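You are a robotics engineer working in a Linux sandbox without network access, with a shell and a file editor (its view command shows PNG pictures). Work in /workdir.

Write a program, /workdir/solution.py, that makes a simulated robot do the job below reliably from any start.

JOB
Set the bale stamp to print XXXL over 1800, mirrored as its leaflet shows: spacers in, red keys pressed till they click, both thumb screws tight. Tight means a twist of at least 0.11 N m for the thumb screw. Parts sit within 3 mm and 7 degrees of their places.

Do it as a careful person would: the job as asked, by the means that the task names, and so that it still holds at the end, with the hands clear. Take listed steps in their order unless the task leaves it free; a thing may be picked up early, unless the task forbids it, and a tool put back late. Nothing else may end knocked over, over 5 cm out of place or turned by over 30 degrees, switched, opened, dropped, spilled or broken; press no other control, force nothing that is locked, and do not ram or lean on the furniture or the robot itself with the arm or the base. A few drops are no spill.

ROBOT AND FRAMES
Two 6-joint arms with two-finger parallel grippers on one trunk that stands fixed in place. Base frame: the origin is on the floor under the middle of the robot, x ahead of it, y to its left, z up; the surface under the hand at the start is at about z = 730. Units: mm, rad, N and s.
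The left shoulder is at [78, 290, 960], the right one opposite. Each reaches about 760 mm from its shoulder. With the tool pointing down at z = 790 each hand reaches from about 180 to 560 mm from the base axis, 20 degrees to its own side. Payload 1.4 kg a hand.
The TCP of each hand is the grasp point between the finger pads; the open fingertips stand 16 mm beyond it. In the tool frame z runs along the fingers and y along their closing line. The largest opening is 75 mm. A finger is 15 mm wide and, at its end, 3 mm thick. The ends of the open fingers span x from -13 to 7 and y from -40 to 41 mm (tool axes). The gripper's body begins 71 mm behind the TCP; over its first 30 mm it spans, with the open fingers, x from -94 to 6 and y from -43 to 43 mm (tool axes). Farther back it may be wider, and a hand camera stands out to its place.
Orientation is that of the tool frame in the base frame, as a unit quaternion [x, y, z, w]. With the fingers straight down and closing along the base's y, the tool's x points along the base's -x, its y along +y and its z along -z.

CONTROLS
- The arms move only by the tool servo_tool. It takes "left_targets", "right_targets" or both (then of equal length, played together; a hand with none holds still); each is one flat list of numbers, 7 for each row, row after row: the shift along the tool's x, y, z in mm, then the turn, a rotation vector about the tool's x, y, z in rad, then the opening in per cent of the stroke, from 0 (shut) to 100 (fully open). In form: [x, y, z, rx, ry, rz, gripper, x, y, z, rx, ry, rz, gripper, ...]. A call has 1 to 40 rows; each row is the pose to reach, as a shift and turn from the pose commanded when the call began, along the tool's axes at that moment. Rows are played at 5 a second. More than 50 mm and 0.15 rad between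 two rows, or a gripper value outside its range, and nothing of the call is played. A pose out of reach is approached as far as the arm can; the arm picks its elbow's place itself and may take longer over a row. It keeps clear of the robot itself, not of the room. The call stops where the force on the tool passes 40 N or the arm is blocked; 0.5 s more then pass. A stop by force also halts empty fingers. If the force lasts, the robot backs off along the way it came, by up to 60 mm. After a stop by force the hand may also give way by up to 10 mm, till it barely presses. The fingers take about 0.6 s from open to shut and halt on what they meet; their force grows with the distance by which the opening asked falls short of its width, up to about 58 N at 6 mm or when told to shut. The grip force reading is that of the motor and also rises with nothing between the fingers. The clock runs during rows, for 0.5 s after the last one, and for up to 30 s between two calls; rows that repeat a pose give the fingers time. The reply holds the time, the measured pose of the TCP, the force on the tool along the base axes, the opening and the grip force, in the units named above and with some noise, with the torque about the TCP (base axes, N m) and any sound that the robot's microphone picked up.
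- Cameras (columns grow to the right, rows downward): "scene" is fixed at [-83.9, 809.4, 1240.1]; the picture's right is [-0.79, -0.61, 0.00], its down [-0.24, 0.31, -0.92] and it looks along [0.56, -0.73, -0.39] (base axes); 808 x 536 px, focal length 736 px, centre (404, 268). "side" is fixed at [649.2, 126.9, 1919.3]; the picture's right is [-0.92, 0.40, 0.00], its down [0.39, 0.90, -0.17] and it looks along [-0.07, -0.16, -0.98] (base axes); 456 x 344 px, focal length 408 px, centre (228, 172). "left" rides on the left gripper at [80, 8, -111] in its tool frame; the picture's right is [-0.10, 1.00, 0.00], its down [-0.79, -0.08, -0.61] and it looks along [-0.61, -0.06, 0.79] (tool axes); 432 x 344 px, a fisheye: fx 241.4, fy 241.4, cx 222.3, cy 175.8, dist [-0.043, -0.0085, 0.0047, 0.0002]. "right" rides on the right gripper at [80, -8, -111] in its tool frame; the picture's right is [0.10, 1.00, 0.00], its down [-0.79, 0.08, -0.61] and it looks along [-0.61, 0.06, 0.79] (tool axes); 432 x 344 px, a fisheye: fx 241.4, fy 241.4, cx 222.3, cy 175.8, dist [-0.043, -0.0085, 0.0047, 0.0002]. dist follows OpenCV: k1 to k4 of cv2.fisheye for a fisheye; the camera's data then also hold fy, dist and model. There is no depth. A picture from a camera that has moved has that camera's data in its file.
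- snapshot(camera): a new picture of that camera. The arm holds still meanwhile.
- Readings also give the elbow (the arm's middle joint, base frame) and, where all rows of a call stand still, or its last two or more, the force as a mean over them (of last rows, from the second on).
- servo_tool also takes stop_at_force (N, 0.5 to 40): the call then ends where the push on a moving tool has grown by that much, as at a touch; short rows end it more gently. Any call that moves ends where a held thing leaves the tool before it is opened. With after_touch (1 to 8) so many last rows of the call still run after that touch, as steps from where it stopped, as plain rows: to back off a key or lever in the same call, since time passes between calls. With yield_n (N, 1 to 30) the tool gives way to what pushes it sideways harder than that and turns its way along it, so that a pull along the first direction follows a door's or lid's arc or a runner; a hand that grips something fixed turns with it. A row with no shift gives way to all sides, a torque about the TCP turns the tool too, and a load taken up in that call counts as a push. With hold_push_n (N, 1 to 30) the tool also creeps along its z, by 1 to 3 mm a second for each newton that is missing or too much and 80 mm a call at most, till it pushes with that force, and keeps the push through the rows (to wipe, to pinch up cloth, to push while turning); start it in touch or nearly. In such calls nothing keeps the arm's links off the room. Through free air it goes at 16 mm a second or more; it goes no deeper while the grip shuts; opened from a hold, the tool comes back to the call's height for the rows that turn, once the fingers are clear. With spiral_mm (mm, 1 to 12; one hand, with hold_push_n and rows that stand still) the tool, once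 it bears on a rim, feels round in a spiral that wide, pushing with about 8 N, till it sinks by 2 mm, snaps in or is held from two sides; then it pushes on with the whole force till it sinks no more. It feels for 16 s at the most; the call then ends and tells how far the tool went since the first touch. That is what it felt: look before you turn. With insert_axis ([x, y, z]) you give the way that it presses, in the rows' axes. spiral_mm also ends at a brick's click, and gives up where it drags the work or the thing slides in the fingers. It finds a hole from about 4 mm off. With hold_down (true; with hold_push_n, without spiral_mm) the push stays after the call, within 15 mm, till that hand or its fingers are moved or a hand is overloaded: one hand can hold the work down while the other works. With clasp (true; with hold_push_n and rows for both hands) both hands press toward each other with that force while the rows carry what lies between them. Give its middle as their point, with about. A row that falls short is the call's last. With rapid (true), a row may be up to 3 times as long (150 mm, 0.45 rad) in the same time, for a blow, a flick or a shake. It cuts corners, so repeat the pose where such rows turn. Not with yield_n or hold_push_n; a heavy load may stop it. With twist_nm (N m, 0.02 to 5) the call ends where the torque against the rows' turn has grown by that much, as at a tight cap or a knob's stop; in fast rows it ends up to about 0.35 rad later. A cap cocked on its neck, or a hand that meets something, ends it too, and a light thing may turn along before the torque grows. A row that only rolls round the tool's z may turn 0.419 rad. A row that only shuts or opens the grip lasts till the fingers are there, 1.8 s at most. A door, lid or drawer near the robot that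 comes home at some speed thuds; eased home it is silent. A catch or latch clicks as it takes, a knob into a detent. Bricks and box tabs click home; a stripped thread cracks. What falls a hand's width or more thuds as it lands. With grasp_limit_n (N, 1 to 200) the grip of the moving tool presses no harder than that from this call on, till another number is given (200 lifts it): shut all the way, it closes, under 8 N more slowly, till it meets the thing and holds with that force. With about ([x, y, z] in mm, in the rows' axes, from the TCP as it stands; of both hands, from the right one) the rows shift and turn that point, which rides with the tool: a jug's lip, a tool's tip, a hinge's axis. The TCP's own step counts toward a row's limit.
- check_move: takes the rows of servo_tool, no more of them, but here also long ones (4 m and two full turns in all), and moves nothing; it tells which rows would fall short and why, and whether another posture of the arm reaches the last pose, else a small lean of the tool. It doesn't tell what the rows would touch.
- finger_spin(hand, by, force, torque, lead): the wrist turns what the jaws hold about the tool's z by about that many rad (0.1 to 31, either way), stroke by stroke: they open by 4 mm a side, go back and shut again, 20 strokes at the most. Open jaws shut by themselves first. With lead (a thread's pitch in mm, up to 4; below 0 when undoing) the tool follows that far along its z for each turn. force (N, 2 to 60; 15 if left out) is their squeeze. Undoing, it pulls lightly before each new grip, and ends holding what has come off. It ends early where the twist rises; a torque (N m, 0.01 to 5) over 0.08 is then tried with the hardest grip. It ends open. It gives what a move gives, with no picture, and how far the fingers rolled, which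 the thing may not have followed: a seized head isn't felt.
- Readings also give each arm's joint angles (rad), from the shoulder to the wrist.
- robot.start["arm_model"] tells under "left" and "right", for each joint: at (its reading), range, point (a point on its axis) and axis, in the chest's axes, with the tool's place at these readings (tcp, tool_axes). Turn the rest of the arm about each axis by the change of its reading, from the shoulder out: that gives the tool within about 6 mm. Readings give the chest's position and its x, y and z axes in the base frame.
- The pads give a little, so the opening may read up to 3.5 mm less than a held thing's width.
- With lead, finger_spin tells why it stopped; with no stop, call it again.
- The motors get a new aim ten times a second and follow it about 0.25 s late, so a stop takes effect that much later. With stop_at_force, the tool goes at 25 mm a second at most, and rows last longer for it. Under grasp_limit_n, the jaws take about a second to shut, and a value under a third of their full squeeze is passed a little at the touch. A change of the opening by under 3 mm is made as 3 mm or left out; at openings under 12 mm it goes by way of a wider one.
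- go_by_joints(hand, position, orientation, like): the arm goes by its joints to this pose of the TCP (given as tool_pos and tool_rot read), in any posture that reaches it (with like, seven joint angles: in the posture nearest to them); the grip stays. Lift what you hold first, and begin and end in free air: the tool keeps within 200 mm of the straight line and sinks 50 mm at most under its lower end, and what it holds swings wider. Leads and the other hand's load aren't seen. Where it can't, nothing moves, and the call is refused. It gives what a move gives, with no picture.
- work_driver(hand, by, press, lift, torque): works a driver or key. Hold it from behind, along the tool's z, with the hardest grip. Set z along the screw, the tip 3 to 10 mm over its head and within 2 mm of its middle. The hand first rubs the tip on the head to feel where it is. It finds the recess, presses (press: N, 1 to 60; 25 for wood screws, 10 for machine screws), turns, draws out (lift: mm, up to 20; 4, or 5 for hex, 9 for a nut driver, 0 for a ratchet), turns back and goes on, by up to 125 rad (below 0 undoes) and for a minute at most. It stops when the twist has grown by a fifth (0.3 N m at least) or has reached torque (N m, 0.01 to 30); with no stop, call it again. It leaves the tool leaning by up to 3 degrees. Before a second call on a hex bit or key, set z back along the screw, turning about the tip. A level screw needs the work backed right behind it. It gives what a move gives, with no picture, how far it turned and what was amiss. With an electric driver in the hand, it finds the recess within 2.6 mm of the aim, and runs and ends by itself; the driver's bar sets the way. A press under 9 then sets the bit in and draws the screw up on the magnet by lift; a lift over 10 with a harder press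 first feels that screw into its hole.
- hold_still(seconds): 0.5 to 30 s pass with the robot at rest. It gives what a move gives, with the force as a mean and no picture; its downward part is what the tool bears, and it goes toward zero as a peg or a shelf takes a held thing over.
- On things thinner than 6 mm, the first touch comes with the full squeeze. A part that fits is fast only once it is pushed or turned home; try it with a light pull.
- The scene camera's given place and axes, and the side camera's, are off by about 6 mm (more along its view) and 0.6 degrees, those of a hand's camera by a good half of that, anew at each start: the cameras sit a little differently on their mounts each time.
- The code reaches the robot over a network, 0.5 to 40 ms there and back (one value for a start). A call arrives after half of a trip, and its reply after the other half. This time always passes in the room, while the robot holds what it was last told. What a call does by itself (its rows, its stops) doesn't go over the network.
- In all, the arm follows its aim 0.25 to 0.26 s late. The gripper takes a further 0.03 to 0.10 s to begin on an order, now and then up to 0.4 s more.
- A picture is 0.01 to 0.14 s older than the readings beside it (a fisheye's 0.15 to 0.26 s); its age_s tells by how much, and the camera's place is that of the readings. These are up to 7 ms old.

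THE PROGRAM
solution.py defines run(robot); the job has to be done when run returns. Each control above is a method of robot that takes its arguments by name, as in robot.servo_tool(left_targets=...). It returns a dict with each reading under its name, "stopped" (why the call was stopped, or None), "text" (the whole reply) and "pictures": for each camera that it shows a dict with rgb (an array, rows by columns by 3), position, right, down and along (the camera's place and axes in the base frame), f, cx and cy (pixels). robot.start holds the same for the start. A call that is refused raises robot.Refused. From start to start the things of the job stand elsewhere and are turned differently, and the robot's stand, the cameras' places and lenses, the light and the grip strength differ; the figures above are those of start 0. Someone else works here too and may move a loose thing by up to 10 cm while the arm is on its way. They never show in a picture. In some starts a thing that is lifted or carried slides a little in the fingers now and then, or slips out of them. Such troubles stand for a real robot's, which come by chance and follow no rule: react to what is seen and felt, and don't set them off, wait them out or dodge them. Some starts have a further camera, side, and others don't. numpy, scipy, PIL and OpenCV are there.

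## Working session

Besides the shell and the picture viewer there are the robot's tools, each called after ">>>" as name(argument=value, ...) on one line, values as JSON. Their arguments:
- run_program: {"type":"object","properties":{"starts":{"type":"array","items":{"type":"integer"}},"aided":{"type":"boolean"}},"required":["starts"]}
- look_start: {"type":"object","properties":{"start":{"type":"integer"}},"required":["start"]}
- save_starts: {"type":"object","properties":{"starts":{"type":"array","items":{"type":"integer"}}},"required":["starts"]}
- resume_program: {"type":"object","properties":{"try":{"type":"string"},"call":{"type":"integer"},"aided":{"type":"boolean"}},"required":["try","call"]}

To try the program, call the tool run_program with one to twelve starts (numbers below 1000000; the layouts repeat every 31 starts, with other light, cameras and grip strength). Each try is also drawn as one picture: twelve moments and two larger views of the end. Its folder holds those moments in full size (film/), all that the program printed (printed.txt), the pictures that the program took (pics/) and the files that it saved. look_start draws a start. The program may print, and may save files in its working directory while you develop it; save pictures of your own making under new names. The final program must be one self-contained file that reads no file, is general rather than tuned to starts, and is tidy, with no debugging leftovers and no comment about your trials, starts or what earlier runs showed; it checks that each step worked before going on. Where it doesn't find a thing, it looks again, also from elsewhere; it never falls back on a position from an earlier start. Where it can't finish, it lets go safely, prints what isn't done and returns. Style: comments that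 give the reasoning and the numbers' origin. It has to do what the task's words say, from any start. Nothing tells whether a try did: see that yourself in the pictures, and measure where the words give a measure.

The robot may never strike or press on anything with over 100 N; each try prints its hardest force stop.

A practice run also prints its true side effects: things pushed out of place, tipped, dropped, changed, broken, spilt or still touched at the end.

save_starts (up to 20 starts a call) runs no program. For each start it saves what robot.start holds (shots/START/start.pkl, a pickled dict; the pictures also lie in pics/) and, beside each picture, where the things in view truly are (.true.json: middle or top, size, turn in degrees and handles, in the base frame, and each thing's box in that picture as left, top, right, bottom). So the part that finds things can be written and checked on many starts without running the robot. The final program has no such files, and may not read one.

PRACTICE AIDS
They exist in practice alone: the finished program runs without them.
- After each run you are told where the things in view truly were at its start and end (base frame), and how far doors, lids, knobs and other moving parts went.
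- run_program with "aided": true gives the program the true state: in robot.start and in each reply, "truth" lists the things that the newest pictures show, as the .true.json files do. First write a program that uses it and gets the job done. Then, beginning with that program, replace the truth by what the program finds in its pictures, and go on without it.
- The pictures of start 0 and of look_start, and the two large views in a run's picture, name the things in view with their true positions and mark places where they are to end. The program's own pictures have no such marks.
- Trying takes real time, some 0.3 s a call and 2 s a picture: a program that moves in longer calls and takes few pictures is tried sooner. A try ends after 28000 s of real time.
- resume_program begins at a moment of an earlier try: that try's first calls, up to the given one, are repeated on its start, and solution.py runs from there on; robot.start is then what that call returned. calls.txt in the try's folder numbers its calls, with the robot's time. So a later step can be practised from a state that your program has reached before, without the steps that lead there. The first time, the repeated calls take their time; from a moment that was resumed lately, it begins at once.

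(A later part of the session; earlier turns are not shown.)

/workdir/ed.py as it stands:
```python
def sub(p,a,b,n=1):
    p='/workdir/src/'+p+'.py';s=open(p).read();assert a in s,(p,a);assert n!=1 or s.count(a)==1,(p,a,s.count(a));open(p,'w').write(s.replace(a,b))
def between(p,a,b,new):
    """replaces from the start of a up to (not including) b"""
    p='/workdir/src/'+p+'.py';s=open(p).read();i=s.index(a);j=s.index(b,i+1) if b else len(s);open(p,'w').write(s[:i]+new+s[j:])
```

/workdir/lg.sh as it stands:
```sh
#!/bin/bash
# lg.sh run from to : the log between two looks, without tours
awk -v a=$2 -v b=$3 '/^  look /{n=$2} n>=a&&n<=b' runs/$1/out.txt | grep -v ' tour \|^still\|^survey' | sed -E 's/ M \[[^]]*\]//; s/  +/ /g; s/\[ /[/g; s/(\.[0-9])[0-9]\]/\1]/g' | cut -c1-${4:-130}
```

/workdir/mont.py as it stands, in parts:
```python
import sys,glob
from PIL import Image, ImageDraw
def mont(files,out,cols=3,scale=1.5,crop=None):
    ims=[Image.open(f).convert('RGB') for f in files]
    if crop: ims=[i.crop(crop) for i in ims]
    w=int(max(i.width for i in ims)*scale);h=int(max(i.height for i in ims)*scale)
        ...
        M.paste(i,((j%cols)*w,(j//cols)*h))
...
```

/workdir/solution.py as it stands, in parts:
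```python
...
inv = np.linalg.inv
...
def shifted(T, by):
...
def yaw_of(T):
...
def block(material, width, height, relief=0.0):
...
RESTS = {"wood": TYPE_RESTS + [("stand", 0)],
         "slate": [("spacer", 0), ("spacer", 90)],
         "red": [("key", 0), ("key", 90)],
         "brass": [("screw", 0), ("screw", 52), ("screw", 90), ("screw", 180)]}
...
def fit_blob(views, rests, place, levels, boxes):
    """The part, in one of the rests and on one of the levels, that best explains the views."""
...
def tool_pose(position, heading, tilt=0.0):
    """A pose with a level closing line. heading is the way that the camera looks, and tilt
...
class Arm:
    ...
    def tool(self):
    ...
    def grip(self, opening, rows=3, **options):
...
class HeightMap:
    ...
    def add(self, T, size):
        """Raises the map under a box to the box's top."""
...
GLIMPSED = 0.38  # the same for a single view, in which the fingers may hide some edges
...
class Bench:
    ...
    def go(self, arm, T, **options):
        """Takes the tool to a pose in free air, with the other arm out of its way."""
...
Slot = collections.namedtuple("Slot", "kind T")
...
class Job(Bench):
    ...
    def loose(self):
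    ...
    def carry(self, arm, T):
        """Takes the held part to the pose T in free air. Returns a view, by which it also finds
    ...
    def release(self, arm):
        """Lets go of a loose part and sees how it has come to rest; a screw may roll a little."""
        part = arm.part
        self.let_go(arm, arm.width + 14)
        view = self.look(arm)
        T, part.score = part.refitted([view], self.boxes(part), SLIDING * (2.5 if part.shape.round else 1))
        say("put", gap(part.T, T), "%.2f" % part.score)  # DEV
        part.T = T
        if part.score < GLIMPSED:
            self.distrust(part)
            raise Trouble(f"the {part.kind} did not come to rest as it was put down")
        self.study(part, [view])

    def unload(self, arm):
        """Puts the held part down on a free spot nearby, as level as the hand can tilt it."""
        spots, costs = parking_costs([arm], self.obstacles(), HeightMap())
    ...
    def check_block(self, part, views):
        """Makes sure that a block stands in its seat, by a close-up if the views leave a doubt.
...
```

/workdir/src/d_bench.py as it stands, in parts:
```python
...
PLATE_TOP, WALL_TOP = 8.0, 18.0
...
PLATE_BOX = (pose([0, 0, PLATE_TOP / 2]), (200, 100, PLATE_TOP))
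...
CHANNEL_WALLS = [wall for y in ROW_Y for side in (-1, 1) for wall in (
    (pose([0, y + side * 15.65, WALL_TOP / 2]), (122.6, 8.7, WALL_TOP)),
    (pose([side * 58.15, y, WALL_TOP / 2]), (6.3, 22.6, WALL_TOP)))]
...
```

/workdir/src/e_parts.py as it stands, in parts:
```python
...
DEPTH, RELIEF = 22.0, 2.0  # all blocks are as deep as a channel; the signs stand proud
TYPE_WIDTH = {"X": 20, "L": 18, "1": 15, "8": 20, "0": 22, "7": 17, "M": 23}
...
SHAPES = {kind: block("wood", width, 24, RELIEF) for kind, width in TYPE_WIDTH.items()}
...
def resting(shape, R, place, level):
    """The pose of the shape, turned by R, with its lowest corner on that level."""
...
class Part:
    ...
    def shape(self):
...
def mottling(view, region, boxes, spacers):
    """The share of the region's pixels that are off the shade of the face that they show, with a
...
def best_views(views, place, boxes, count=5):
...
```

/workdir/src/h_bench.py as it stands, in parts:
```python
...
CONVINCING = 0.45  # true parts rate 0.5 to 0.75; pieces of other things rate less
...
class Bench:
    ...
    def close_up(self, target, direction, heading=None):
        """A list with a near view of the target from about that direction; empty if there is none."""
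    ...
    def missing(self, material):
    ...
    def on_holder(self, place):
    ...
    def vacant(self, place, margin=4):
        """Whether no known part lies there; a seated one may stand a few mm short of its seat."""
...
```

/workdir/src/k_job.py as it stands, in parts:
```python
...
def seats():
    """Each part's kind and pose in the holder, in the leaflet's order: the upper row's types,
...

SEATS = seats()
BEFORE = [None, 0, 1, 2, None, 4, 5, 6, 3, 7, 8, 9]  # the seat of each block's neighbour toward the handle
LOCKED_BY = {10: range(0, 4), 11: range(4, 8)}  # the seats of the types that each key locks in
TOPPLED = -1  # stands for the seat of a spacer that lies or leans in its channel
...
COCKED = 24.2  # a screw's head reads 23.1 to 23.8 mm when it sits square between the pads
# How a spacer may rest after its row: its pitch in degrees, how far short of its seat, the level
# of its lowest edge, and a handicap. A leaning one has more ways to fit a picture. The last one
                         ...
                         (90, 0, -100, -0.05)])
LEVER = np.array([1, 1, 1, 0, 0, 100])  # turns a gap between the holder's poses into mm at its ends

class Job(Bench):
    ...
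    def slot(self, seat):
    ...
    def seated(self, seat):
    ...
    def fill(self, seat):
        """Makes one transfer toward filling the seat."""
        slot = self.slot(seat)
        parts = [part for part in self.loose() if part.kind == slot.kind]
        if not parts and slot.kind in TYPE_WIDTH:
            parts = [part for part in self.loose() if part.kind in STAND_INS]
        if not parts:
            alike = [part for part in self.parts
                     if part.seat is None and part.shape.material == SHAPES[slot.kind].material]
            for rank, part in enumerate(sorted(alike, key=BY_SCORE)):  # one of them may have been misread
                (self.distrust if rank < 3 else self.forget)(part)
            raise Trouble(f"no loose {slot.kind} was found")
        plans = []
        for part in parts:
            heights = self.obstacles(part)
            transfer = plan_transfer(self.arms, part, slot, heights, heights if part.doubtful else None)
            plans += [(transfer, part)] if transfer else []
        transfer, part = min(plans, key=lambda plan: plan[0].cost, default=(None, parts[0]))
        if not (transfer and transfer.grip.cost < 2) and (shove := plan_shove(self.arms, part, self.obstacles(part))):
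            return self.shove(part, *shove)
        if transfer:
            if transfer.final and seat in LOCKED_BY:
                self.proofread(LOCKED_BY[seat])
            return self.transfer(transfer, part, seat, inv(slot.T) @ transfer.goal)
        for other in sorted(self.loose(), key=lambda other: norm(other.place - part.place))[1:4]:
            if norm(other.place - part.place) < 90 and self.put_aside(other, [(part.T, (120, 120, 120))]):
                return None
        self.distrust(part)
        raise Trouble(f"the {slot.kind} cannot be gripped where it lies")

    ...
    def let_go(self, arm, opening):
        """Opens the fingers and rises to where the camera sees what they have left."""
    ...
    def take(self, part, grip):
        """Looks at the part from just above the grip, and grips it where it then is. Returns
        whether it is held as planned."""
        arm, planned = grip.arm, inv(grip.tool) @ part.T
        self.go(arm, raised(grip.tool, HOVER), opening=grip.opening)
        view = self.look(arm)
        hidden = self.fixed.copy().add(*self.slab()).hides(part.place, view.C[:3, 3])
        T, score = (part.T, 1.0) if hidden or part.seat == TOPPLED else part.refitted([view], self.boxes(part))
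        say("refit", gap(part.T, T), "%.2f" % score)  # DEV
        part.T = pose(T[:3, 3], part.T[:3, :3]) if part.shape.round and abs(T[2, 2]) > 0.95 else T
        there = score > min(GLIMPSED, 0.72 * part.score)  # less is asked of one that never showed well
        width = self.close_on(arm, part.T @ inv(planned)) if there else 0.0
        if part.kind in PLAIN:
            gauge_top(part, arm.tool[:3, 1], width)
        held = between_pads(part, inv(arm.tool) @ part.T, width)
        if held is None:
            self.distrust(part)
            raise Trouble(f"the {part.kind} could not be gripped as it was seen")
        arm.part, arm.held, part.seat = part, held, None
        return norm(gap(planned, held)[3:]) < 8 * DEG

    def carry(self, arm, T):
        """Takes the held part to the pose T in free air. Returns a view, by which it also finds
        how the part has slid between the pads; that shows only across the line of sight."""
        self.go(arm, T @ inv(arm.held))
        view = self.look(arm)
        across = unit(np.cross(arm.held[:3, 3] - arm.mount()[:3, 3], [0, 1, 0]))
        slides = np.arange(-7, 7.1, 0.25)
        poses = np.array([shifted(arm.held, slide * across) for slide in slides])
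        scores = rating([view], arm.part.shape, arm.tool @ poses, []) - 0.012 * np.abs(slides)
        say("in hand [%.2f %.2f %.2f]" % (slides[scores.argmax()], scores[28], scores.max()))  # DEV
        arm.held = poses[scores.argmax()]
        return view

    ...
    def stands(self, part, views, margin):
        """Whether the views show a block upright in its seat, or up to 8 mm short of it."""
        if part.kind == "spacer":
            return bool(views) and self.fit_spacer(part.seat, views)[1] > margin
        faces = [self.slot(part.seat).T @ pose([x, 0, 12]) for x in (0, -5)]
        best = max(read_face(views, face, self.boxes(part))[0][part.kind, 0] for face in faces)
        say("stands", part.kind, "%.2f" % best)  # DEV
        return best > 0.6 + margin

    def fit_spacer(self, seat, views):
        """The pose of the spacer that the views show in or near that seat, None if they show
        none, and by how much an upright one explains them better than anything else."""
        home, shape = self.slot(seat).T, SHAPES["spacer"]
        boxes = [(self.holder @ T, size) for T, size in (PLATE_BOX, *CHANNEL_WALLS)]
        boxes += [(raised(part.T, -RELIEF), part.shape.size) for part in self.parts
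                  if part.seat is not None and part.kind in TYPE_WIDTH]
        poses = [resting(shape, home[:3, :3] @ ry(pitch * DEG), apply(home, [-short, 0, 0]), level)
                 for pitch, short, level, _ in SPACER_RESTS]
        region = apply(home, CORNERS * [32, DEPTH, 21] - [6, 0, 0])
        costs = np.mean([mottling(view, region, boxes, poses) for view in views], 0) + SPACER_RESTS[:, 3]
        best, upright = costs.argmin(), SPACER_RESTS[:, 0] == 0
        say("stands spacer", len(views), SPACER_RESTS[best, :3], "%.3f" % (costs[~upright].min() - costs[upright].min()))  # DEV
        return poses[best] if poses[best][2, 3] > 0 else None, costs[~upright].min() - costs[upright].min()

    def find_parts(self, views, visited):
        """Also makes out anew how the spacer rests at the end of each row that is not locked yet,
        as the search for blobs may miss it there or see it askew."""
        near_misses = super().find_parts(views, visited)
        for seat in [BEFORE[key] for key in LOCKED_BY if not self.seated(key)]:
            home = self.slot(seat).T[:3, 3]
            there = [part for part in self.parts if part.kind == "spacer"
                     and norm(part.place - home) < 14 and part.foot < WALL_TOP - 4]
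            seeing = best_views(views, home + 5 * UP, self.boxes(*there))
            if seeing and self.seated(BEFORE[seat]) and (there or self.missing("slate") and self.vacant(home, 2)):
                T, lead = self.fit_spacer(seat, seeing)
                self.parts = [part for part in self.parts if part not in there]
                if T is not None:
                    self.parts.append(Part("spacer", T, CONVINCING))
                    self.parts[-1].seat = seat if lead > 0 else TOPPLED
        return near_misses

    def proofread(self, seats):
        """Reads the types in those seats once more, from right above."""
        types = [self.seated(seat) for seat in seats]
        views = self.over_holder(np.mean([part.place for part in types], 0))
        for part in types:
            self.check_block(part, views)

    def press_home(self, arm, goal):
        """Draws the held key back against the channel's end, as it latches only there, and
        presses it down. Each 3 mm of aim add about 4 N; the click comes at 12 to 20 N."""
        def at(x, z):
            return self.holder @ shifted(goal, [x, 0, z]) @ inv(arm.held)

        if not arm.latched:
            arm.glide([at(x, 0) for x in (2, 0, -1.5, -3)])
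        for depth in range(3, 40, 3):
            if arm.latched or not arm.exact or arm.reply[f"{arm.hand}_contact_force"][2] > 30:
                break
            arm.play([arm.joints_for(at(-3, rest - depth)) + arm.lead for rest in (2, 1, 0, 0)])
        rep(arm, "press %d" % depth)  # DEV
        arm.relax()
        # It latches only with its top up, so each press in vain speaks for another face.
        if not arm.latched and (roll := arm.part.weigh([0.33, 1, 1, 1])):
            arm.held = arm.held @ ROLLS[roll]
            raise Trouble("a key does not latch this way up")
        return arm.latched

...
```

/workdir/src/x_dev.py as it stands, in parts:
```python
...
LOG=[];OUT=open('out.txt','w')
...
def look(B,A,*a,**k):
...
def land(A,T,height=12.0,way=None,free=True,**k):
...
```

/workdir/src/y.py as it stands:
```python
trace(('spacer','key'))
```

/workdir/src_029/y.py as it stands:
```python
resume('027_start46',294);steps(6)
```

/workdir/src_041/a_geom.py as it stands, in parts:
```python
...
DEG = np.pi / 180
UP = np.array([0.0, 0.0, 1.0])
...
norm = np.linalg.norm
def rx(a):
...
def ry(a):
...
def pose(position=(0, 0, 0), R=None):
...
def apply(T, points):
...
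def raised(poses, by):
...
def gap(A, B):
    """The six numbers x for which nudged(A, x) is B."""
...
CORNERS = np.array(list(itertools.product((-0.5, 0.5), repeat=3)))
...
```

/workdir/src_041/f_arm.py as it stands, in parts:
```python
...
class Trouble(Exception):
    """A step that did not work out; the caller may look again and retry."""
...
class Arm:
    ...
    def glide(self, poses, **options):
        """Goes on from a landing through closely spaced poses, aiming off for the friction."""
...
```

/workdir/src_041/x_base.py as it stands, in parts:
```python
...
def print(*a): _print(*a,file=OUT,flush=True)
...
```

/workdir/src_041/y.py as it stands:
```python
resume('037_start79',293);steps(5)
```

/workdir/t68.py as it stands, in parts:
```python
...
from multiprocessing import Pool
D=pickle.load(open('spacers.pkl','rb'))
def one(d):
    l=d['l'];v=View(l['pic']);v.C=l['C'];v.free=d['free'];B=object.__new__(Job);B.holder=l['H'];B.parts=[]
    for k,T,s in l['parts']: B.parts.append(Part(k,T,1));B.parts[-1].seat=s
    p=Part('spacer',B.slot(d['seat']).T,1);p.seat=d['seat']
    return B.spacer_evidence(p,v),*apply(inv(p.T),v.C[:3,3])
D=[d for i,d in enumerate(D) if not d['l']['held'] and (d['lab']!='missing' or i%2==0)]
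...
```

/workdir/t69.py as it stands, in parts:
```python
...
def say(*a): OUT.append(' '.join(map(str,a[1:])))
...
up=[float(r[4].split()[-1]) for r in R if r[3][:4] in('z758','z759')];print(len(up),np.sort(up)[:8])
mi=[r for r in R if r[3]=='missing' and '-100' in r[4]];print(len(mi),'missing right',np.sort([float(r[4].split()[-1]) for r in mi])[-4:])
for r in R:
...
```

```bash
cd /workdir && python - <<'E'
from ed import *
between('k_job','# How a spacer may rest after','LEVER = np','')
sub('k_job','''SEATS = seats()
''','''def spacer_rests():
    """How a spacer may rest after its row, as (name, pose in its seat's frame)."""
    ways = [("upright", np.eye(3), 0, np.arange(-1.5, 9, 0.7)), ("lying", ry(np.pi / 2), 0, np.arange(2, 13, 0.7))]
    ways += [("leaning", ry(-pitch * DEG), 0, range(4, 16)) for pitch in (30, 45, 60, 75, 135)]
    ways += [("leaning", rx(side * roll * DEG), -side * aside, range(-1, 12, 2))
             for side in (-1, 1) for roll, aside in ((20, 3), (32, 3), (32, 1), (45, 1))]
    return [(name, resting(SHAPES["spacer"], R, (-short, aside), -SHAPES["spacer"].size[2] / 2))
            for name, R, aside, shorts in ways for short in shorts] + [("missing", pose(-100 * UP))]


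SEATS, SPACER_RESTS = seats(), spacer_rests()
# A leaning spacer has more ways to fit a picture, and any spacer explains some of a shadow.
HANDICAP = {"upright": 0, "lying": 0, "leaning": 0.03, "missing": -0.04}
''')
sub('k_job','''self.fit_spacer(part.seat, views)[1] > margin''','''self.fit_spacer(part.seat, views)[2] > margin''')
between('k_job','    def fit_spacer(self','    def proofread','''    def fit_spacer(self, seat, views):
        """The name and the pose of the spacer's rest that best explains the views of that seat,
        and by how much an upright one explains them better than any other."""
        home, (names, poses) = self.slot(seat).T, map(np.array, zip(*SPACER_RESTS))
        boxes = [(self.holder @ T, size) for T, size in (PLATE_BOX, *CHANNEL_WALLS)]
        boxes += [(raised(part.T, -RELIEF), part.shape.size) for part in self.parts
                  if part.seat is not None and part.kind in TYPE_WIDTH]
        region = apply(home, CORNERS * [32, DEPTH + 4, 24] + [-6, 0, 1.5])
        costs = np.mean([mottling(view, region, boxes, home @ poses) for view in views], 0)
        costs += [HANDICAP[name] for name in names]
        lead = costs[names != "upright"].min() - costs[names == "upright"].min()
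        say("stands spacer", len(views), names[costs.argmin()], gap(np.eye(4), poses[costs.argmin()])[:5], "%.3f" % lead)  # DEV
        return names[costs.argmin()], home @ poses[costs.argmin()], lead

    def find_parts(self, views, visited):
        """Also makes out anew how the spacer rests at the end of each row that is not locked yet,
        as the search for blobs may miss it there or see it askew."""
        near_misses = super().find_parts(views, visited)
        for seat in [BEFORE[key] for key in LOCKED_BY if not self.seated(key)]:
            home = self.slot(seat).T[:3, 3]
            there = [part for part in self.parts if part.kind == "spacer"
                     and norm(part.place - home) < 16 and part.foot < WALL_TOP - 4]
            seeing = best_views(views, home + 5 * UP, self.boxes(*there), 4)
            if seeing and self.seated(BEFORE[seat]) and (there or self.missing("slate") and self.vacant(home, 2)):
                name, T, lead = self.fit_spacer(seat, seeing + self.close_up(home, UP - self.holder[:3, 0]))
                self.parts = [part for part in self.parts
                              if part not in there or (name == "missing" and part.seat is None)]
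                if name != "missing":
                    self.parts.append(Part("spacer", T, CONVINCING))
                    self.parts[-1].seat = seat if lead > 0.015 else TOPPLED
        return near_misses

''')
sub('k_job','''            if arm.latched or not arm.exact or arm.reply[f"{arm.hand}_contact_force"][2] > 30:
''','''            *aside, down = arm.reply[f"{arm.hand}_contact_force"]
            if arm.latched or not arm.exact or down > 30 or norm(aside) > 12:
''')
sub('k_job','''the click comes at 12 to 20 N."""''','''the click comes at 12 to 22 N. A hard
        push sideways means that the wrist is buckling, which would tip the row over."""''')
E
sed -i "s/'-100' in r\[4\]/'missing' in r[4]/" t69.py; time python t69.py
sed -i "s/B.spacer_evidence(p,v)/B.fit_spacer(d['seat'],[v])[2]/; s/^D=pickle/import dev;dev.say=lambda *a:0\nD=pickle/" t68.py; time python t68.py
```

```text
41 [0.   0.04 0.04 0.04 0.04 0.05 0.05 0.05]
40 missing right [-0.07 -0.06 -0.05 -0.04]
027_start46 255 9 z758 t0 s-0 5 upright [-4.1  0.   0.   0.   0. ] 0.004
027_start48 305 8 z762 t29 s2 5 leaning [-3.    1.    4.23 -0.56  0.  ] -0.034
027_start48 364 8 z762 t123 s3 5 leaning [-5.    1.    4.23 -0.56  0.  ] -0.063
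027_start48 409 8 z762 t57 s-3 5 upright [0.8 0.  0.  0.  0. ] 0.000
027_start48 443 8 z762 t54 s3 5 leaning [-7.   -1.    4.23  0.56  0.  ] -0.015
027_start48 457 8 z762 t52 s12 5 missing [  -0.   -0. -100.    0.    0.] -0.016
027_start48 471 8 z762 t35 s10 5 lying [-11.8    0.    -2.5    0.     1.57] -0.018
027_start83 261 9 z760 t90 s6 5 lying [-6.9   0.   -2.5   0.    1.57] -0.018
027_start83 275 9 z760 t90 s5 5 lying [-5.5   0.   -2.5   0.    1.57] -0.038
027_start83 289 9 z760 t90 s11 5 leaning [-11.     1.     4.23  -0.56   0.  ] -0.034
027_start83 303 9 z760 t90 s11 5 lying [-12.5    0.    -2.5    0.     1.57] -0.045
027_start83 317 9 z760 t90 s11 5 lying [-12.5    0.    -2.5    0.     1.57] -0.041
037_start48 352 9 z756 t90 s-0 5 upright [-1.3  0.   0.   0.   0. ] 0.007
042_start106 85 8 missing 4 upright [-4.1  0.   0.   0.   0. ] 0.060
042_start106 85 9 missing 5 upright [-0.6  0.   0.   0.   0. ] 0.089
042_start106 109 9 missing 5 upright [0.1 0.  0.  0.  0. ] 0.076
042_start106 228 9 missing 5 upright [0.8 0.  0.  0.  0. ] 0.064
low up 113 [0.02 0.03 0.07 0.1  0.12]
low lying 4 [-0.07 -0.06 -0.06 -0.05 -0.05]
low lean 9 [-0.08 -0.07 -0.05  0.    0.01]
low missing 67 [-0.46 -0.38 -0.17 -0.07 -0.02]
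open end up 69 [0.03 0.04 0.07 0.1  0.12]
open end lying 1 [-0.04 -0.04 -0.04 -0.04 -0.04]
open end lean 5 [-0.05 -0.05 -0.05 -0.02 -0.02]
open end missing 49 [-0.3  -0.23 -0.1  -0.04 -0.02]
side up 139 [-0.02  0.02  0.06  0.08  0.1 ]
side lean 18 [-0.11 -0.08 -0.01  0.01  0.03]
side missing 51 [-0.26 -0.23 -0.09 -0.03 -0.02]
above up 242 [-0.11 -0.    0.05  0.08  0.09]
above lying 19 [-0.03 -0.03 -0.01  0.01  0.02]
above lean 25 [-0.1  -0.09 -0.04 -0.    0.01]
above missing 72 [-0.29 -0.28 -0.21 -0.01 -0.  ]
row up 277 [-0.21 -0.05  0.01  0.05  0.07]
row lying 5 [-0.01 -0.01 -0.    0.    0.  ]
row lean 10 [-0.16 -0.14 -0.03 -0.    0.  ]
row missing 91 [-0.25 -0.22 -0.14 -0.    0.02]
real	1m42.818s
user	2m48.319s
sys	0m6.139s

real	2m0.972s
user	3m35.191s
sys	0m16.654s
```

```bash
cd /workdir && grep -c draw_out src/k_job.py; python - <<'E'
from ed import *
sub('k_job','''        arm.part, arm.held, part.seat = part, held, None
        return norm(gap(planned, held)[3:]) < 8 * DEG
''','''        arm.part, arm.held, part.seat = part, held, None
        if self.on_holder(part.place):
            self.draw_out(arm, view.holder_share)
        return norm(gap(planned, held)[3:]) < 8 * DEG

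    def draw_out(self, arm, holder_share):
        """Lifts the held part straight off the holder. If it jams, the holder comes up too and
        no longer fits the view as well as before; then both are set down again."""
        way = [raised(arm.tool, z) for z in range(0, 21, 2)]
        arm.glide(way)
        if self.look(arm).holder_share < 0.55 * holder_share:
            arm.glide(way[::-1])
            self.let_go(arm, arm.width + 10)
            raise Trouble("a part is stuck in the holder")
''')
import glob,re,numpy as np
o={'spacer':[],'key':[]}
for f in glob.glob('runs/0[234]*/out.txt'):
    if f[5:8] not in('025','026','027','028','037','042'): continue
    k=None
    for l in open(f):
        if l.startswith('transfer'): k=l.split()[1]
        if l.startswith('put') and k in o: o[k].append(float(l.split()[-1]))
for k in o: print(k,np.sort(o[k]))
E
for r in 97 44 66 106; do grep -B1 '^transfer spacer.*True' runs/042_start$r/out.txt | cut -c1-60 | tr '\n' ' '; echo; done
```

```text
0
spacer [0.32 0.5  0.5  0.51 0.53 0.53 0.53 0.54 0.56 0.59 0.59 0.6  0.6  0.6
 0.6  0.6  0.6  0.6  0.61 0.61 0.61 0.61 0.61 0.61 0.61 0.61 0.61 0.61
 0.62 0.62 0.62 0.62 0.62 0.62 0.62 0.63 0.63 0.63 0.63 0.63 0.63 0.63
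 0.64 0.64 0.64 0.64 0.64 0.64 0.64 0.64 0.64 0.64 0.64 0.64 0.65 0.65
 0.65 0.65 0.65 0.65 0.65 0.65 0.65 0.65 0.66 0.67 0.67 0.67 0.67 0.67
 0.67 0.67 0.69 0.69 0.69 0.7 ]
key [0.31 0.63 0.63 0.63 0.65 0.65 0.65 0.66 0.66 0.66 0.66 0.67 0.67 0.67
 0.68 0.68 0.68 0.68 0.68 0.68 0.68 0.69 0.69 0.69 0.69 0.69 0.7  0.7
 0.7  0.7  0.7  0.7  0.7  0.7  0.71 0.71 0.71 0.71 0.71 0.71 0.71 0.71
 0.71 0.72 0.72 0.72 0.72 0.72 0.72 0.72 0.72 0.72 0.73 0.73 0.73 0.73
 0.73 0.73 0.73 0.73 0.74 0.75 0.75 0.75 0.75 0.75 0.76]
step at call 249 transfer spacer [303.68  31.08  10.5 ] [0. 0. 1.] right 0.53 -- step at call 279 transfer spacer [ 245.   -100.11   10.5 ] [0. 0. 1.] right 0 
step at call 159 transfer spacer [243.67 -45.72  10.5 ] [0. 0. 1.] left 0.26  -- step at call 175 transfer spacer [212.07 135.34  10.5 ] [0. 0. 1.] left 0.56  
step at call 258 transfer spacer [304.02  31.02  10.5 ] [0. 0. 1.] right 0.53 -- step at call 288 transfer spacer [ 244.89 -101.31   10.5 ] [0. 0. 1.] right 0 
step at call 200 transfer spacer [243.61 -45.79  10.5 ] [0. 0. 1.] left 0.26  -- step at call 216 transfer spacer [211.65 135.48  10.5 ] [0. 0. 1.] left 0.56  -- step at call 364 transfer spacer [  0.33 -24.97  10.5 ] [0. 0. 1.] left 0.29  -- step at call 685 transfer spacer [101.75  52.48  10.5 ] [ 0. -0.  1.] left 0. -- step at call 727 transfer spacer [ -0.17 -99.01  10.5 ] [-0.  0.  1.] left 0. -- step at call 775 transfer spacer [-244.41  -49.68   10.5 ] [0. 0. 1.] left 0. -- step at call 824 transfer spacer [-243.84  -48.51   10.5 ] [0. 0. 1.] left 0. -- step at call 874 transfer spacer [-139.91    0.84   10.5 ] [0. 0. 1.] left 0. -- step at call 916 transfer spacer [ -0.72 -99.74  10.5 ] [0. 0. 1.] left 0.44  
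```

```bash
cd /workdir && sed -n '/^def guess_top/,/^def nought_upright/p' src/e_parts.py | head -40
```

```text
def guess_top(part):
    """Tells a plain block's top by where it lies. One that has toppled off the board has its top
    pointing away; within 16 mm of the edge there was no room to topple, and it slid off upright."""
    away, foot = off_board(part.place), part.foot
    toppled = norm(away) > 16 or abs(part.T[2, 0]) > 0.7
    part.weigh(np.interp((part.T @ ROLLS)[:, :3, 2] @ (unit(away) if toppled else UP), (-1, 0, 1), (0.03, 0.05, 1)))
    part.T = resting(part.shape, part.T[:3, :3], part.place, foot)


def gauge_top(part, line, width):
    """Tells a plain block's top by its width along the pads' closing line, which they measure
    to 0.2 mm: a spacer is 1 mm less high than deep, and a key 0.5 mm."""
    across = np.abs(line @ (part.T @ ROLLS)[:, :3, :3])
    if across.max() > 0.8:  # gripped on two corners, it may have twisted either way
        part.weigh(0.03 + np.exp(-0.5 * ((part.shape.size[across.argmax(1)] - width) / 0.2) ** 2))
```

```bash
cd /workdir && python - <<'E'
from ed import *
sub('k_job','''        part.T = T
        if part.score < GLIMPSED:
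''','''        part.T = T
        if part.kind == "spacer" and part.score < 0.57:  # most rate 0.6 to 0.7; it may be on another face
            views = [view] + self.close_up(part.place, UP + arm.tool[:3, 1])
            fit = fit_blob(views, RESTS["slate"], part.place, [0], self.boxes(part))
            if abs(fit.T[:3, 0] @ T[:3, 0]) < 0.9:
                part.T, part.score, part.odds = fit.T, fit.score, fit.odds
        if part.score < GLIMPSED:
''')
open('src/x_dev.py','a').write('''def topple(push):
    """upsets each spacer once, right after it has been set"""
    _check=Job.check_block;done=set()
    def check(B,part,views):
        if part.kind=='spacer' and part.seat not in done:
            done.add(part.seat);A=B.working;x=B.holder[:3,0]
            T=max((tool_pose(part.place+(10.5+16.5-2)*UP+2*x,yaw_of(B.holder)+h) for h in(0,np.pi)),key=A.ease)
            B.go(A,raised(T,30),opening=0);B.look(A);A.land(T,free=False)
            A.glide([shifted(T,-k*x-UP*max(k-12,0)*.4) for k in range(2,push[part.seat-8],2)]);B.let_go(A,0);A.grip(40);views=[B.look(A)]
            say('TOPPLED',[(t['centre'],t['tilt']) for t in LOG[-1]['truth'] if 'spacer' in t['name']])
        return _check(B,part,views)
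    Job.check_block=check
''')
E
echo "resume('042_start97',249);topple((25,19));steps(12)" > src/y.py; ./mk.sh src/x_dev.py src/y.py; python -m py_compile solution.py
```

```text
(no output)
```

>>> resume_program(try="042_start97", call=249, aided=true)

```text
start 97: the program ran to its end; ended at 1847 s after 452 calls; force stops 0; side effects: none; picture: runs/043_start97/film.png
truly, at the start (base frame, mm): letter x type middle [450.0, 322.0, 752.0], turned -51.0 degrees; letter x type middle [191.0, 372.0, 740.0], turned -17.0 degrees; letter x type middle [358.0, -32.0, 752.0], turned 132.0 degrees; letter l type middle [531.0, 136.0, 752.0], turned -66.0 degrees; spacer block middle [416.0, -254.0, 750.0], turned -139.0 degrees; figure one type middle [262.0, 222.0, 752.0], turned 86.0 degrees; figure eight type middle [196.0, 155.0, 741.0], turned -79.0 degrees; figure nought type middle [225.0, 79.0, 752.0], turned -138.0 degrees; figure nought type middle [324.0, 363.0, 752.0], turned 86.0 degrees; spacer block middle [282.0, -194.0, 750.0], turned 177.0 degrees; locking key middle [227.0, -128.0, 751.0], turned 82.0 degrees; locking key middle [363.0, -298.0, 741.0], turned -179.0 degrees; thumb screw middle [562.0, -122.0, 741.0], turned 8.0 degrees; thumb screw middle [290.0, 52.0, 751.0], turned -148.0 degrees; figure seven type middle [270.0, 176.0, 752.0], turned -85.0 degrees; letter m type middle [335.0, 114.0, 752.0], turned -95.0 degrees
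truly, at the end (base frame, mm): letter x type middle [467.0, 5.0, 760.0], turned -92.0 degrees; letter x type middle [468.0, 25.0, 760.0], turned -92.0 degrees; letter x type middle [466.0, -15.0, 760.0], turned 88.0 degrees; letter l type middle [469.0, 44.0, 760.0], turned -92.0 degrees; spacer block middle [470.0, 61.0, 758.0], turned -92.0 degrees; figure one type middle [410.0, -15.0, 760.0], turned -92.0 degrees; figure eight type middle [411.0, 2.0, 760.0], turned -92.0 degrees; figure nought type middle [413.0, 44.0, 760.0], turned 88.0 degrees; figure nought type middle [412.0, 22.0, 760.0], turned -92.0 degrees; spacer block middle [414.0, 63.0, 758.0], turned 88.0 degrees; locking key middle [470.0, 78.0, 759.0], turned 86.0 degrees; locking key middle [414.0, 80.0, 759.0], turned -93.0 degrees; thumb screw middle [437.0, -55.0, 760.0], turned 42.0 degrees; thumb screw middle [443.0, 117.0, 760.0], turned -6.0 degrees; stamp type holder middle [438.0, -8.0, 749.0], turned -92.0 degrees; blue work board middle [385.0, 50.0, 742.0], turned -90.0 degrees
3 1151 65
```

```bash
cd /workdir && grep -E '^(TOPPLED|stands spacer|TROUBLE|transfer spacer|put|refit)|draw_out|shut' runs/043_start97/out.txt | head -34 | sed -E 's/ M \[[^]]*\]//; s/  +/ /g' | cut -c1-120
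```

```text
transfer spacer [303.68 31.08 10.5 ] [0. 0. 1.] right 0.53 True tilt 25 [-14.27 75.29 18.5 ] [0. 0. 1.]
refit [ 0.32 0.17 0. 0. 0. -0.02] 0.63
 shut r 735.1 at [306.13 28.26 32.75] F [1.3, 0.6, 4.5] w 20.8
TROUBLE the right hand did not get to its place
stands spacer 5 upright [-0.6 0. 0. 0. 0. ] 0.101
transfer spacer [ 243.85 -102.87 10.5 ] [0. 0. 1.] right 1.04 False tilt 0 [ 245. -100. 10.5] [0. 0. 1.]
refit [-0.09 -0.24 0. 0. 0. 0.06] 0.62
 shut r 911.1 at [ 242.86 -103.5 21.44] F [0.1, 0.9, 3.9] w 15.2
put [ 0.14 0.92 0. -0. -0. -0.02] 0.65
transfer spacer [245.15 -98.29 10.5 ] [-0. -0. 1.] right 0.29 True tilt 12 [-15.6 18.95 18.5 ] [0. 0. 1.]
refit [-0.54 0.17 0. 0. 0. 0.04] 0.65
 shut r 940.5 at [ 245.03 -100.28 32.48] F [-0.1, 0.1, -1.0] w 20.8
TOPPLED [([461.0, 64.0, 758.0], 0), ([404.0, 64.0, 758.0], 0)]
stands spacer 1 missing [ -0. -0. -100. 0. 0.] -0.098
stands spacer 1 upright [0.1 0. 0. 0. 0. ] 0.091
refit [ 1.43 -0.22 0. 0. 0. 0.03] 0.71
 shut l 1009.2 at [ 170.79 -156.34 31.24] F [-0.4, 0.0, 1.1] w 20.8
refit [-0.45 -0.05 0. 0. 0. 0.05] 0.45
 shut r 1053.6 at [344.08 -21.1 11.97] F [0.6, 2.3, 3.6] w 13.0
put [ 0.38 -0.22 0. -0. -0. 0.01] 0.69
refit [ 0.2 0.04 0. 0. 0. -0.02] 0.72
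 shut r 1090.1 at [272.34 -52.92 21. ] F [-0.8, 0.5, 1.4] w 13.0
put [-0.96 0.4 0. -0. -0. -0.02] 0.66
refit [-0.63 -0.18 0. 0. 0. 0.01] 0.73
 shut r 1130.3 at [244.18 -50.98 32.36] F [-0.1, 0.7, 4.9] w 20.8
refit [ 0.47 -0.09 0. 0. 0. 0.22] 0.52
 shut l 1175.0 at [ -3.56 -94.57 29.3 ] F [-0.1, -0.6, 4.1] w 23.2
refit [ 0.33 -0.01 0. 0. 0. -0. ] 0.65
 shut r 1510.3 at [171.15 174.93 20.82] F [-2.1, -0.3, 1.0] w 23.2
```

```bash
cd /workdir && python - <<'E'
from ed import *
between('x_dev','def topple(push)',None,'''def topple(shorts):
    """sets each spacer on its side once"""
    SHAPES['flat']=block('slate',21,16);_fill=Job.fill;_set=Job.set_block;true=list(SEATS);done=set()
    def fill(B,seat):
        if seat in(8,9) and seat not in done:
            done.add(seat);p=next(p for p in B.loose() if p.kind=='spacer');p.kind='flat';p.T=p.T@pose(R=ry(np.pi/2))
            SEATS[seat]=Slot('flat',shifted(true[seat].T,[-shorts[seat-8],0,8 if shorts[seat-8]>13 else 0]))
        return _fill(B,seat)
    def set_block(B,A,goal,seat):
        p=A.part
        if p.kind!='flat': return _set(B,A,goal,seat)
        B.carry(A,raised(B.holder@goal,29));A.land(B.holder@goal@inv(A.held),25,free=False);SEATS[seat]=true[seat]
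        p.kind,p.T,p.seat='spacer',B.slot(seat).T,seat;B.let_go(A,32);v=B.look(A)
        say('TOPPLED',[(t['centre'],t['tilt']) for t in LOG[-1]['truth'] if 'spacer' in t['name']]);B.check_block(p,[v])
    Job.fill=fill;Job.set_block=set_block
def until(seat):
    _undone=Job.undone
    Job.undone=lambda B:[s for s in _undone(B) if s<seat]
''')
E
echo "resume('042_start97',249);topple((5,18));until(10)" > src/y.py; ./mk.sh src/x_dev.py src/y.py; python -m py_compile solution.py
```

```text
(no output)
```

>>> resume_program(try="042_start97", call=249, aided=true)

```text
start 97: the program ran to its end; ended at 4680 s after 1674 calls; force stops 0; side effects: none; picture: runs/044_start97/film.png
truly, at the start (base frame, mm): letter x type middle [450.0, 322.0, 752.0], turned -51.0 degrees; letter x type middle [191.0, 372.0, 740.0], turned -17.0 degrees; letter x type middle [358.0, -32.0, 752.0], turned 132.0 degrees; letter l type middle [531.0, 136.0, 752.0], turned -66.0 degrees; spacer block middle [416.0, -254.0, 750.0], turned -139.0 degrees; figure one type middle [262.0, 222.0, 752.0], turned 86.0 degrees; figure eight type middle [196.0, 155.0, 741.0], turned -79.0 degrees; figure nought type middle [225.0, 79.0, 752.0], turned -138.0 degrees; figure nought type middle [324.0, 363.0, 752.0], turned 86.0 degrees; spacer block middle [282.0, -194.0, 750.0], turned 177.0 degrees; locking key middle [227.0, -128.0, 751.0], turned 82.0 degrees; locking key middle [363.0, -298.0, 741.0], turned -179.0 degrees; thumb screw middle [562.0, -122.0, 741.0], turned 8.0 degrees; thumb screw middle [290.0, 52.0, 751.0], turned -148.0 degrees; figure seven type middle [270.0, 176.0, 752.0], turned -85.0 degrees; letter m type middle [335.0, 114.0,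 752.0], turned -95.0 degrees
truly, at the end (base frame, mm): letter x type middle [460.0, 8.0, 760.0], turned -90.0 degrees; letter x type middle [460.0, 28.0, 760.0], turned -90.0 degrees; letter x type middle [461.0, -12.0, 760.0], turned 90.0 degrees; letter l type middle [460.0, 47.0, 760.0], turned -90.0 degrees; spacer block middle [460.0, 64.0, 758.0], turned -90.0 degrees; figure one type middle [405.0, -15.0, 760.0], turned -90.0 degrees; figure eight type middle [405.0, 2.0, 760.0], turned -89.0 degrees; figure nought type middle [404.0, 47.0, 760.0], turned 91.0 degrees; figure nought type middle [405.0, 23.0, 760.0], turned -89.0 degrees; spacer block middle [404.0, 68.0, 758.0], turned -91.0 degrees; locking key middle [227.0, -128.0, 751.0], turned 82.0 degrees; locking key middle [363.0, -298.0, 741.0], turned -179.0 degrees; thumb screw middle [562.0, -122.0, 741.0], turned 8.0 degrees; thumb screw middle [290.0, 52.0, 751.0], turned -148.0 degrees; thread reel middle [365.0, -330.0, 757.0], turned 90.0 degrees; small square tray middle [320.0, -440.0, 741.0], turned -90.0 degrees
424 Looking again, as the spacer does not seem to stand in its channel.
454 The stamp is set, its keys have clicked and its screws are tight.
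2939 479
```

```bash
cd /workdir && F=runs/044_start97/out.txt; grep -c '^transfer flat' $F; grep '^transfer flat' $F | head -4 | cut -c1-120; grep -n TOPPLED $F; awk '/TOPPLED/{p=1} p' $F | grep -E '^(TOPPLED|stands spacer|TROUBLE|transfer|put|refit)|draw_out|shut' | head -30 | sed -E 's/ M \[[^]]*\]//; s/  +/ /g' | cut -c1-120
```

```text
143
transfer flat [ 243.85 -102.87   10.5 ] [0.1 1.  0. ] right 1.67 False tilt -25 [ 175.   -100.     10.01] [-0.21 -0.    
transfer flat [ 177.85 -100.16    8.  ] [-0.  0.  1.] right 1.09 False tilt 0 [ 210. -100.    8.] [-0.  0.  1.]
transfer flat [ 211.1  -102.66    8.  ] [ 0. -0.  1.] right 1.11 False tilt 0 [175. -50.   8.] [ 0. -0.  1.]
transfer flat [175.07 -49.75   8.  ] [0. 0. 1.] left 1.09 False tilt 0 [140. -50.   8.] [-0. -0.  1.]
1411:TOPPLED [([416.0, -254.0, 750.0], 0), ([461.0, 69.0, 756.0], 90)]
1480:TOPPLED [([460.0, 64.0, 758.0], 0), ([404.0, 68.0, 758.0], 0)]
TOPPLED [([416.0, -254.0, 750.0], 0), ([461.0, 69.0, 756.0], 90)]
stands spacer 1 lying [-5.5 0. -2.5 0. 1.57] -0.075
stands spacer 1 lying [-6.2 0. -2.5 0. 1.57] -0.056
TROUBLE the spacer does not seem to stand in its channel 
stands spacer 5 lying [-4.8 0. -2.5 0. 1.57] -0.060
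transfer spacer [-18.77 75.54 16. ] [1. 0. 0.] left 4.19 False tilt 0 [-105. 125. 8.] [-0.97 0.26 0. ]
refit [0. 0. 0. 0. 0. 0.] 1.00
 shut l 4543.5 at [-20.57 75.08 36.47] F [-1.8, 0.9, 1.7] w 20.8
 look 512 l draw_out [ 0.58 -0.55 -1.23] 0.80 0.75 [16.74 47.16 0.07] 
put [ 1.47 0.3 0. -0. 0. 0.05] 0.66
transfer spacer [303.68 31.08 10.5 ] [0. 0. 1.] right 0.53 True tilt 25 [-14.11 75.22 18.5 ] [0. 0. 1.]
refit [ 0.04 0.17 0. 0. 0. -0.01] 0.64
 shut r 4581.5 at [307.26 28.15 33.39] F [-1.4, 0.1, -0.8] w 20.8
stands spacer 1 upright [0.8 0. 0. 0. 0. ] 0.004
stands spacer 1 upright [-0.6 0. 0. 0. 0. ] 0.054
transfer flat [-103.7 126.72 8. ] [ 0. 0. -1.] left 2.91 False tilt -36 [-140. 25. 11.03] [-0.86 0.5 -0.07]
refit [ 0.08 0.03 0. 0. -0. -0.03] 0.67
 shut l 4628.7 at [-109.72 128.73 20.85] F [2.6, 0.1, 1.0] w 20.8
put [ 0.68 -0.2 0. -0. 0. -0.01] 0.68
transfer flat [-139.18 24.59 10.5 ] [-0.86 0.51 -0. ] left 0.48 True tilt -36 [-33.09 18.95 26.5 ] [0. 0. 1.]
refit [ 0.85 -0.68 0. 0. -0. 0.03] 0.64
 shut l 4657.3 at [-148.15 28.87 21.66] F [-0.1, 0.0, 0.8] w 20.8
TOPPLED [([460.0, 64.0, 758.0], 0), ([404.0, 68.0, 758.0], 0)]
stands spacer 1 upright [-2.7 0. 0. 0. 0. ] 0.056
```

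```bash
cd /workdir && ./lg.sh 042_start66 98 101 130 | grep -v '^ land' | head -32; P=runs/041_start97/pics; python -c "
from mont import *
import glob
mont([glob.glob('$P/%d_*.png'%k)[0] for k in (455,461,468,503,508,511,515,521)],'v/a.png',4,1.7,(120,50,320,210))"
```

```text
 look 98 r set_block [-0.18 1.27 1.0] 0.83 0.79 [16.05 47.45 0.8] 
step at call 402
transfer screw [-2.48 -94.86 11. ] [0. 0. 1.] left 0.07 True tilt 12 [-69.95 46.24 25.7 ] [0. 0. 1.]
 look 99 l take [0.73 -0.44 0.5] 0.80 0.61 [15.18 47.41 1.0] 
refit [0.05 -0.55 0. 0. 0. -0.1] 0.53
 shut l 1062.9 at [-2.99 -94.36 29.4] F [0.1, 0.4, 2.7] w 23.5
 look 100 l carry [0.04 -0.68 0.3] 0.82 0.50 [15.72 47.38 0.8] 
in hand [-1.25 0.33 0.5]
 screw in [-0.87 -3.88 5.5] l 1070.2 at [-71.26 42.25 49.1 ] F [-1.4, 1.4, 13.4] w 23.2
 screw in [-1.06 -3.35 5.5] l 1072.7 at [-71.45 42.78 49.0] F [0.9, -0.4, 17.2] w 23.2
 screw in [-0.07 -3.33 5.4] l 1075.2 at [-69.15 42.06 48.9] F [-0.3, -1.0, 15.4] w 23.2
 screw in [-1.72 -3.66 4.7 ] l 1077.8 at [-73.43 43.21 48.2] F [-1.0, 0.1, 14.1] w 23.2
 screw in [-1.03 -3.3 5.5] l 1080.3 at [-70.69 44.14 49.0] F [-0.9, -0.6, 16.3] w 23.2
 screw in [-0.6 -2.74 5.6] l 1082.8 at [-71.73 42.08 49.2 ] F [-2.0, 0.3, 15.9] w 23.2
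 look 101 l carry [0.55 -0.51 0.7] 0.84 0.54 [15.69 47.53 0.9 ] 
in hand [0.00 0.53 0.5]
 screw in [-0.89 -3.07 5.5] l 1088.7 at [-71.32 43.19 49.0] F [-1.9, 0.1, 13.3] w 23.2
 screw in [-0.34 -2.89 5.9] l 1091.2 at [-68.15 41.9 49.5 ] F [-0.6, 0.3, 16.4] w 23.2
 screw in [0.28 -3.04 6.0] l 1093.7 at [-72.76 44.68 49.5] F [-1.4, -0.1, 12.5] w 23.2
 screw in [-0.69 -4.07 5.5] l 1096.3 at [-69.07 42.77 49.0] F [-0.3, -0.9, 17.5] w 23.2
 screw in [-1.07 -2.81 5.7 ] l 1098.8 at [-73.54 42.88 49.2] F [-1.1, 0.3, 15.3] w 23.2
 screw in [-0.69 -3.17 5.6] l 1101.3 at [-70.53 41.04 49.2 ] F [-0.5, -0.2, 15.7] w 23.2
 screw in [-0.74 -0.8 3.5] l 1103.8 at [-71.74 47.51 47.0] F [-3.1, 1.2, 7.6] w 23.2
 screw in [-1.88 -3.21 5.5] l 1106.3 at [-70.84 45.66 49.0] F [0.7, -0.7, 16.7] w 23.2
 screw in [-0.86 -2.53 6.1] l 1108.8 at [-72.75 41.11 49.6] F [-0.6, -0.5, 16.8] w 23.2
TROUBLE a screw did not go into its hole 
step at call 426
```

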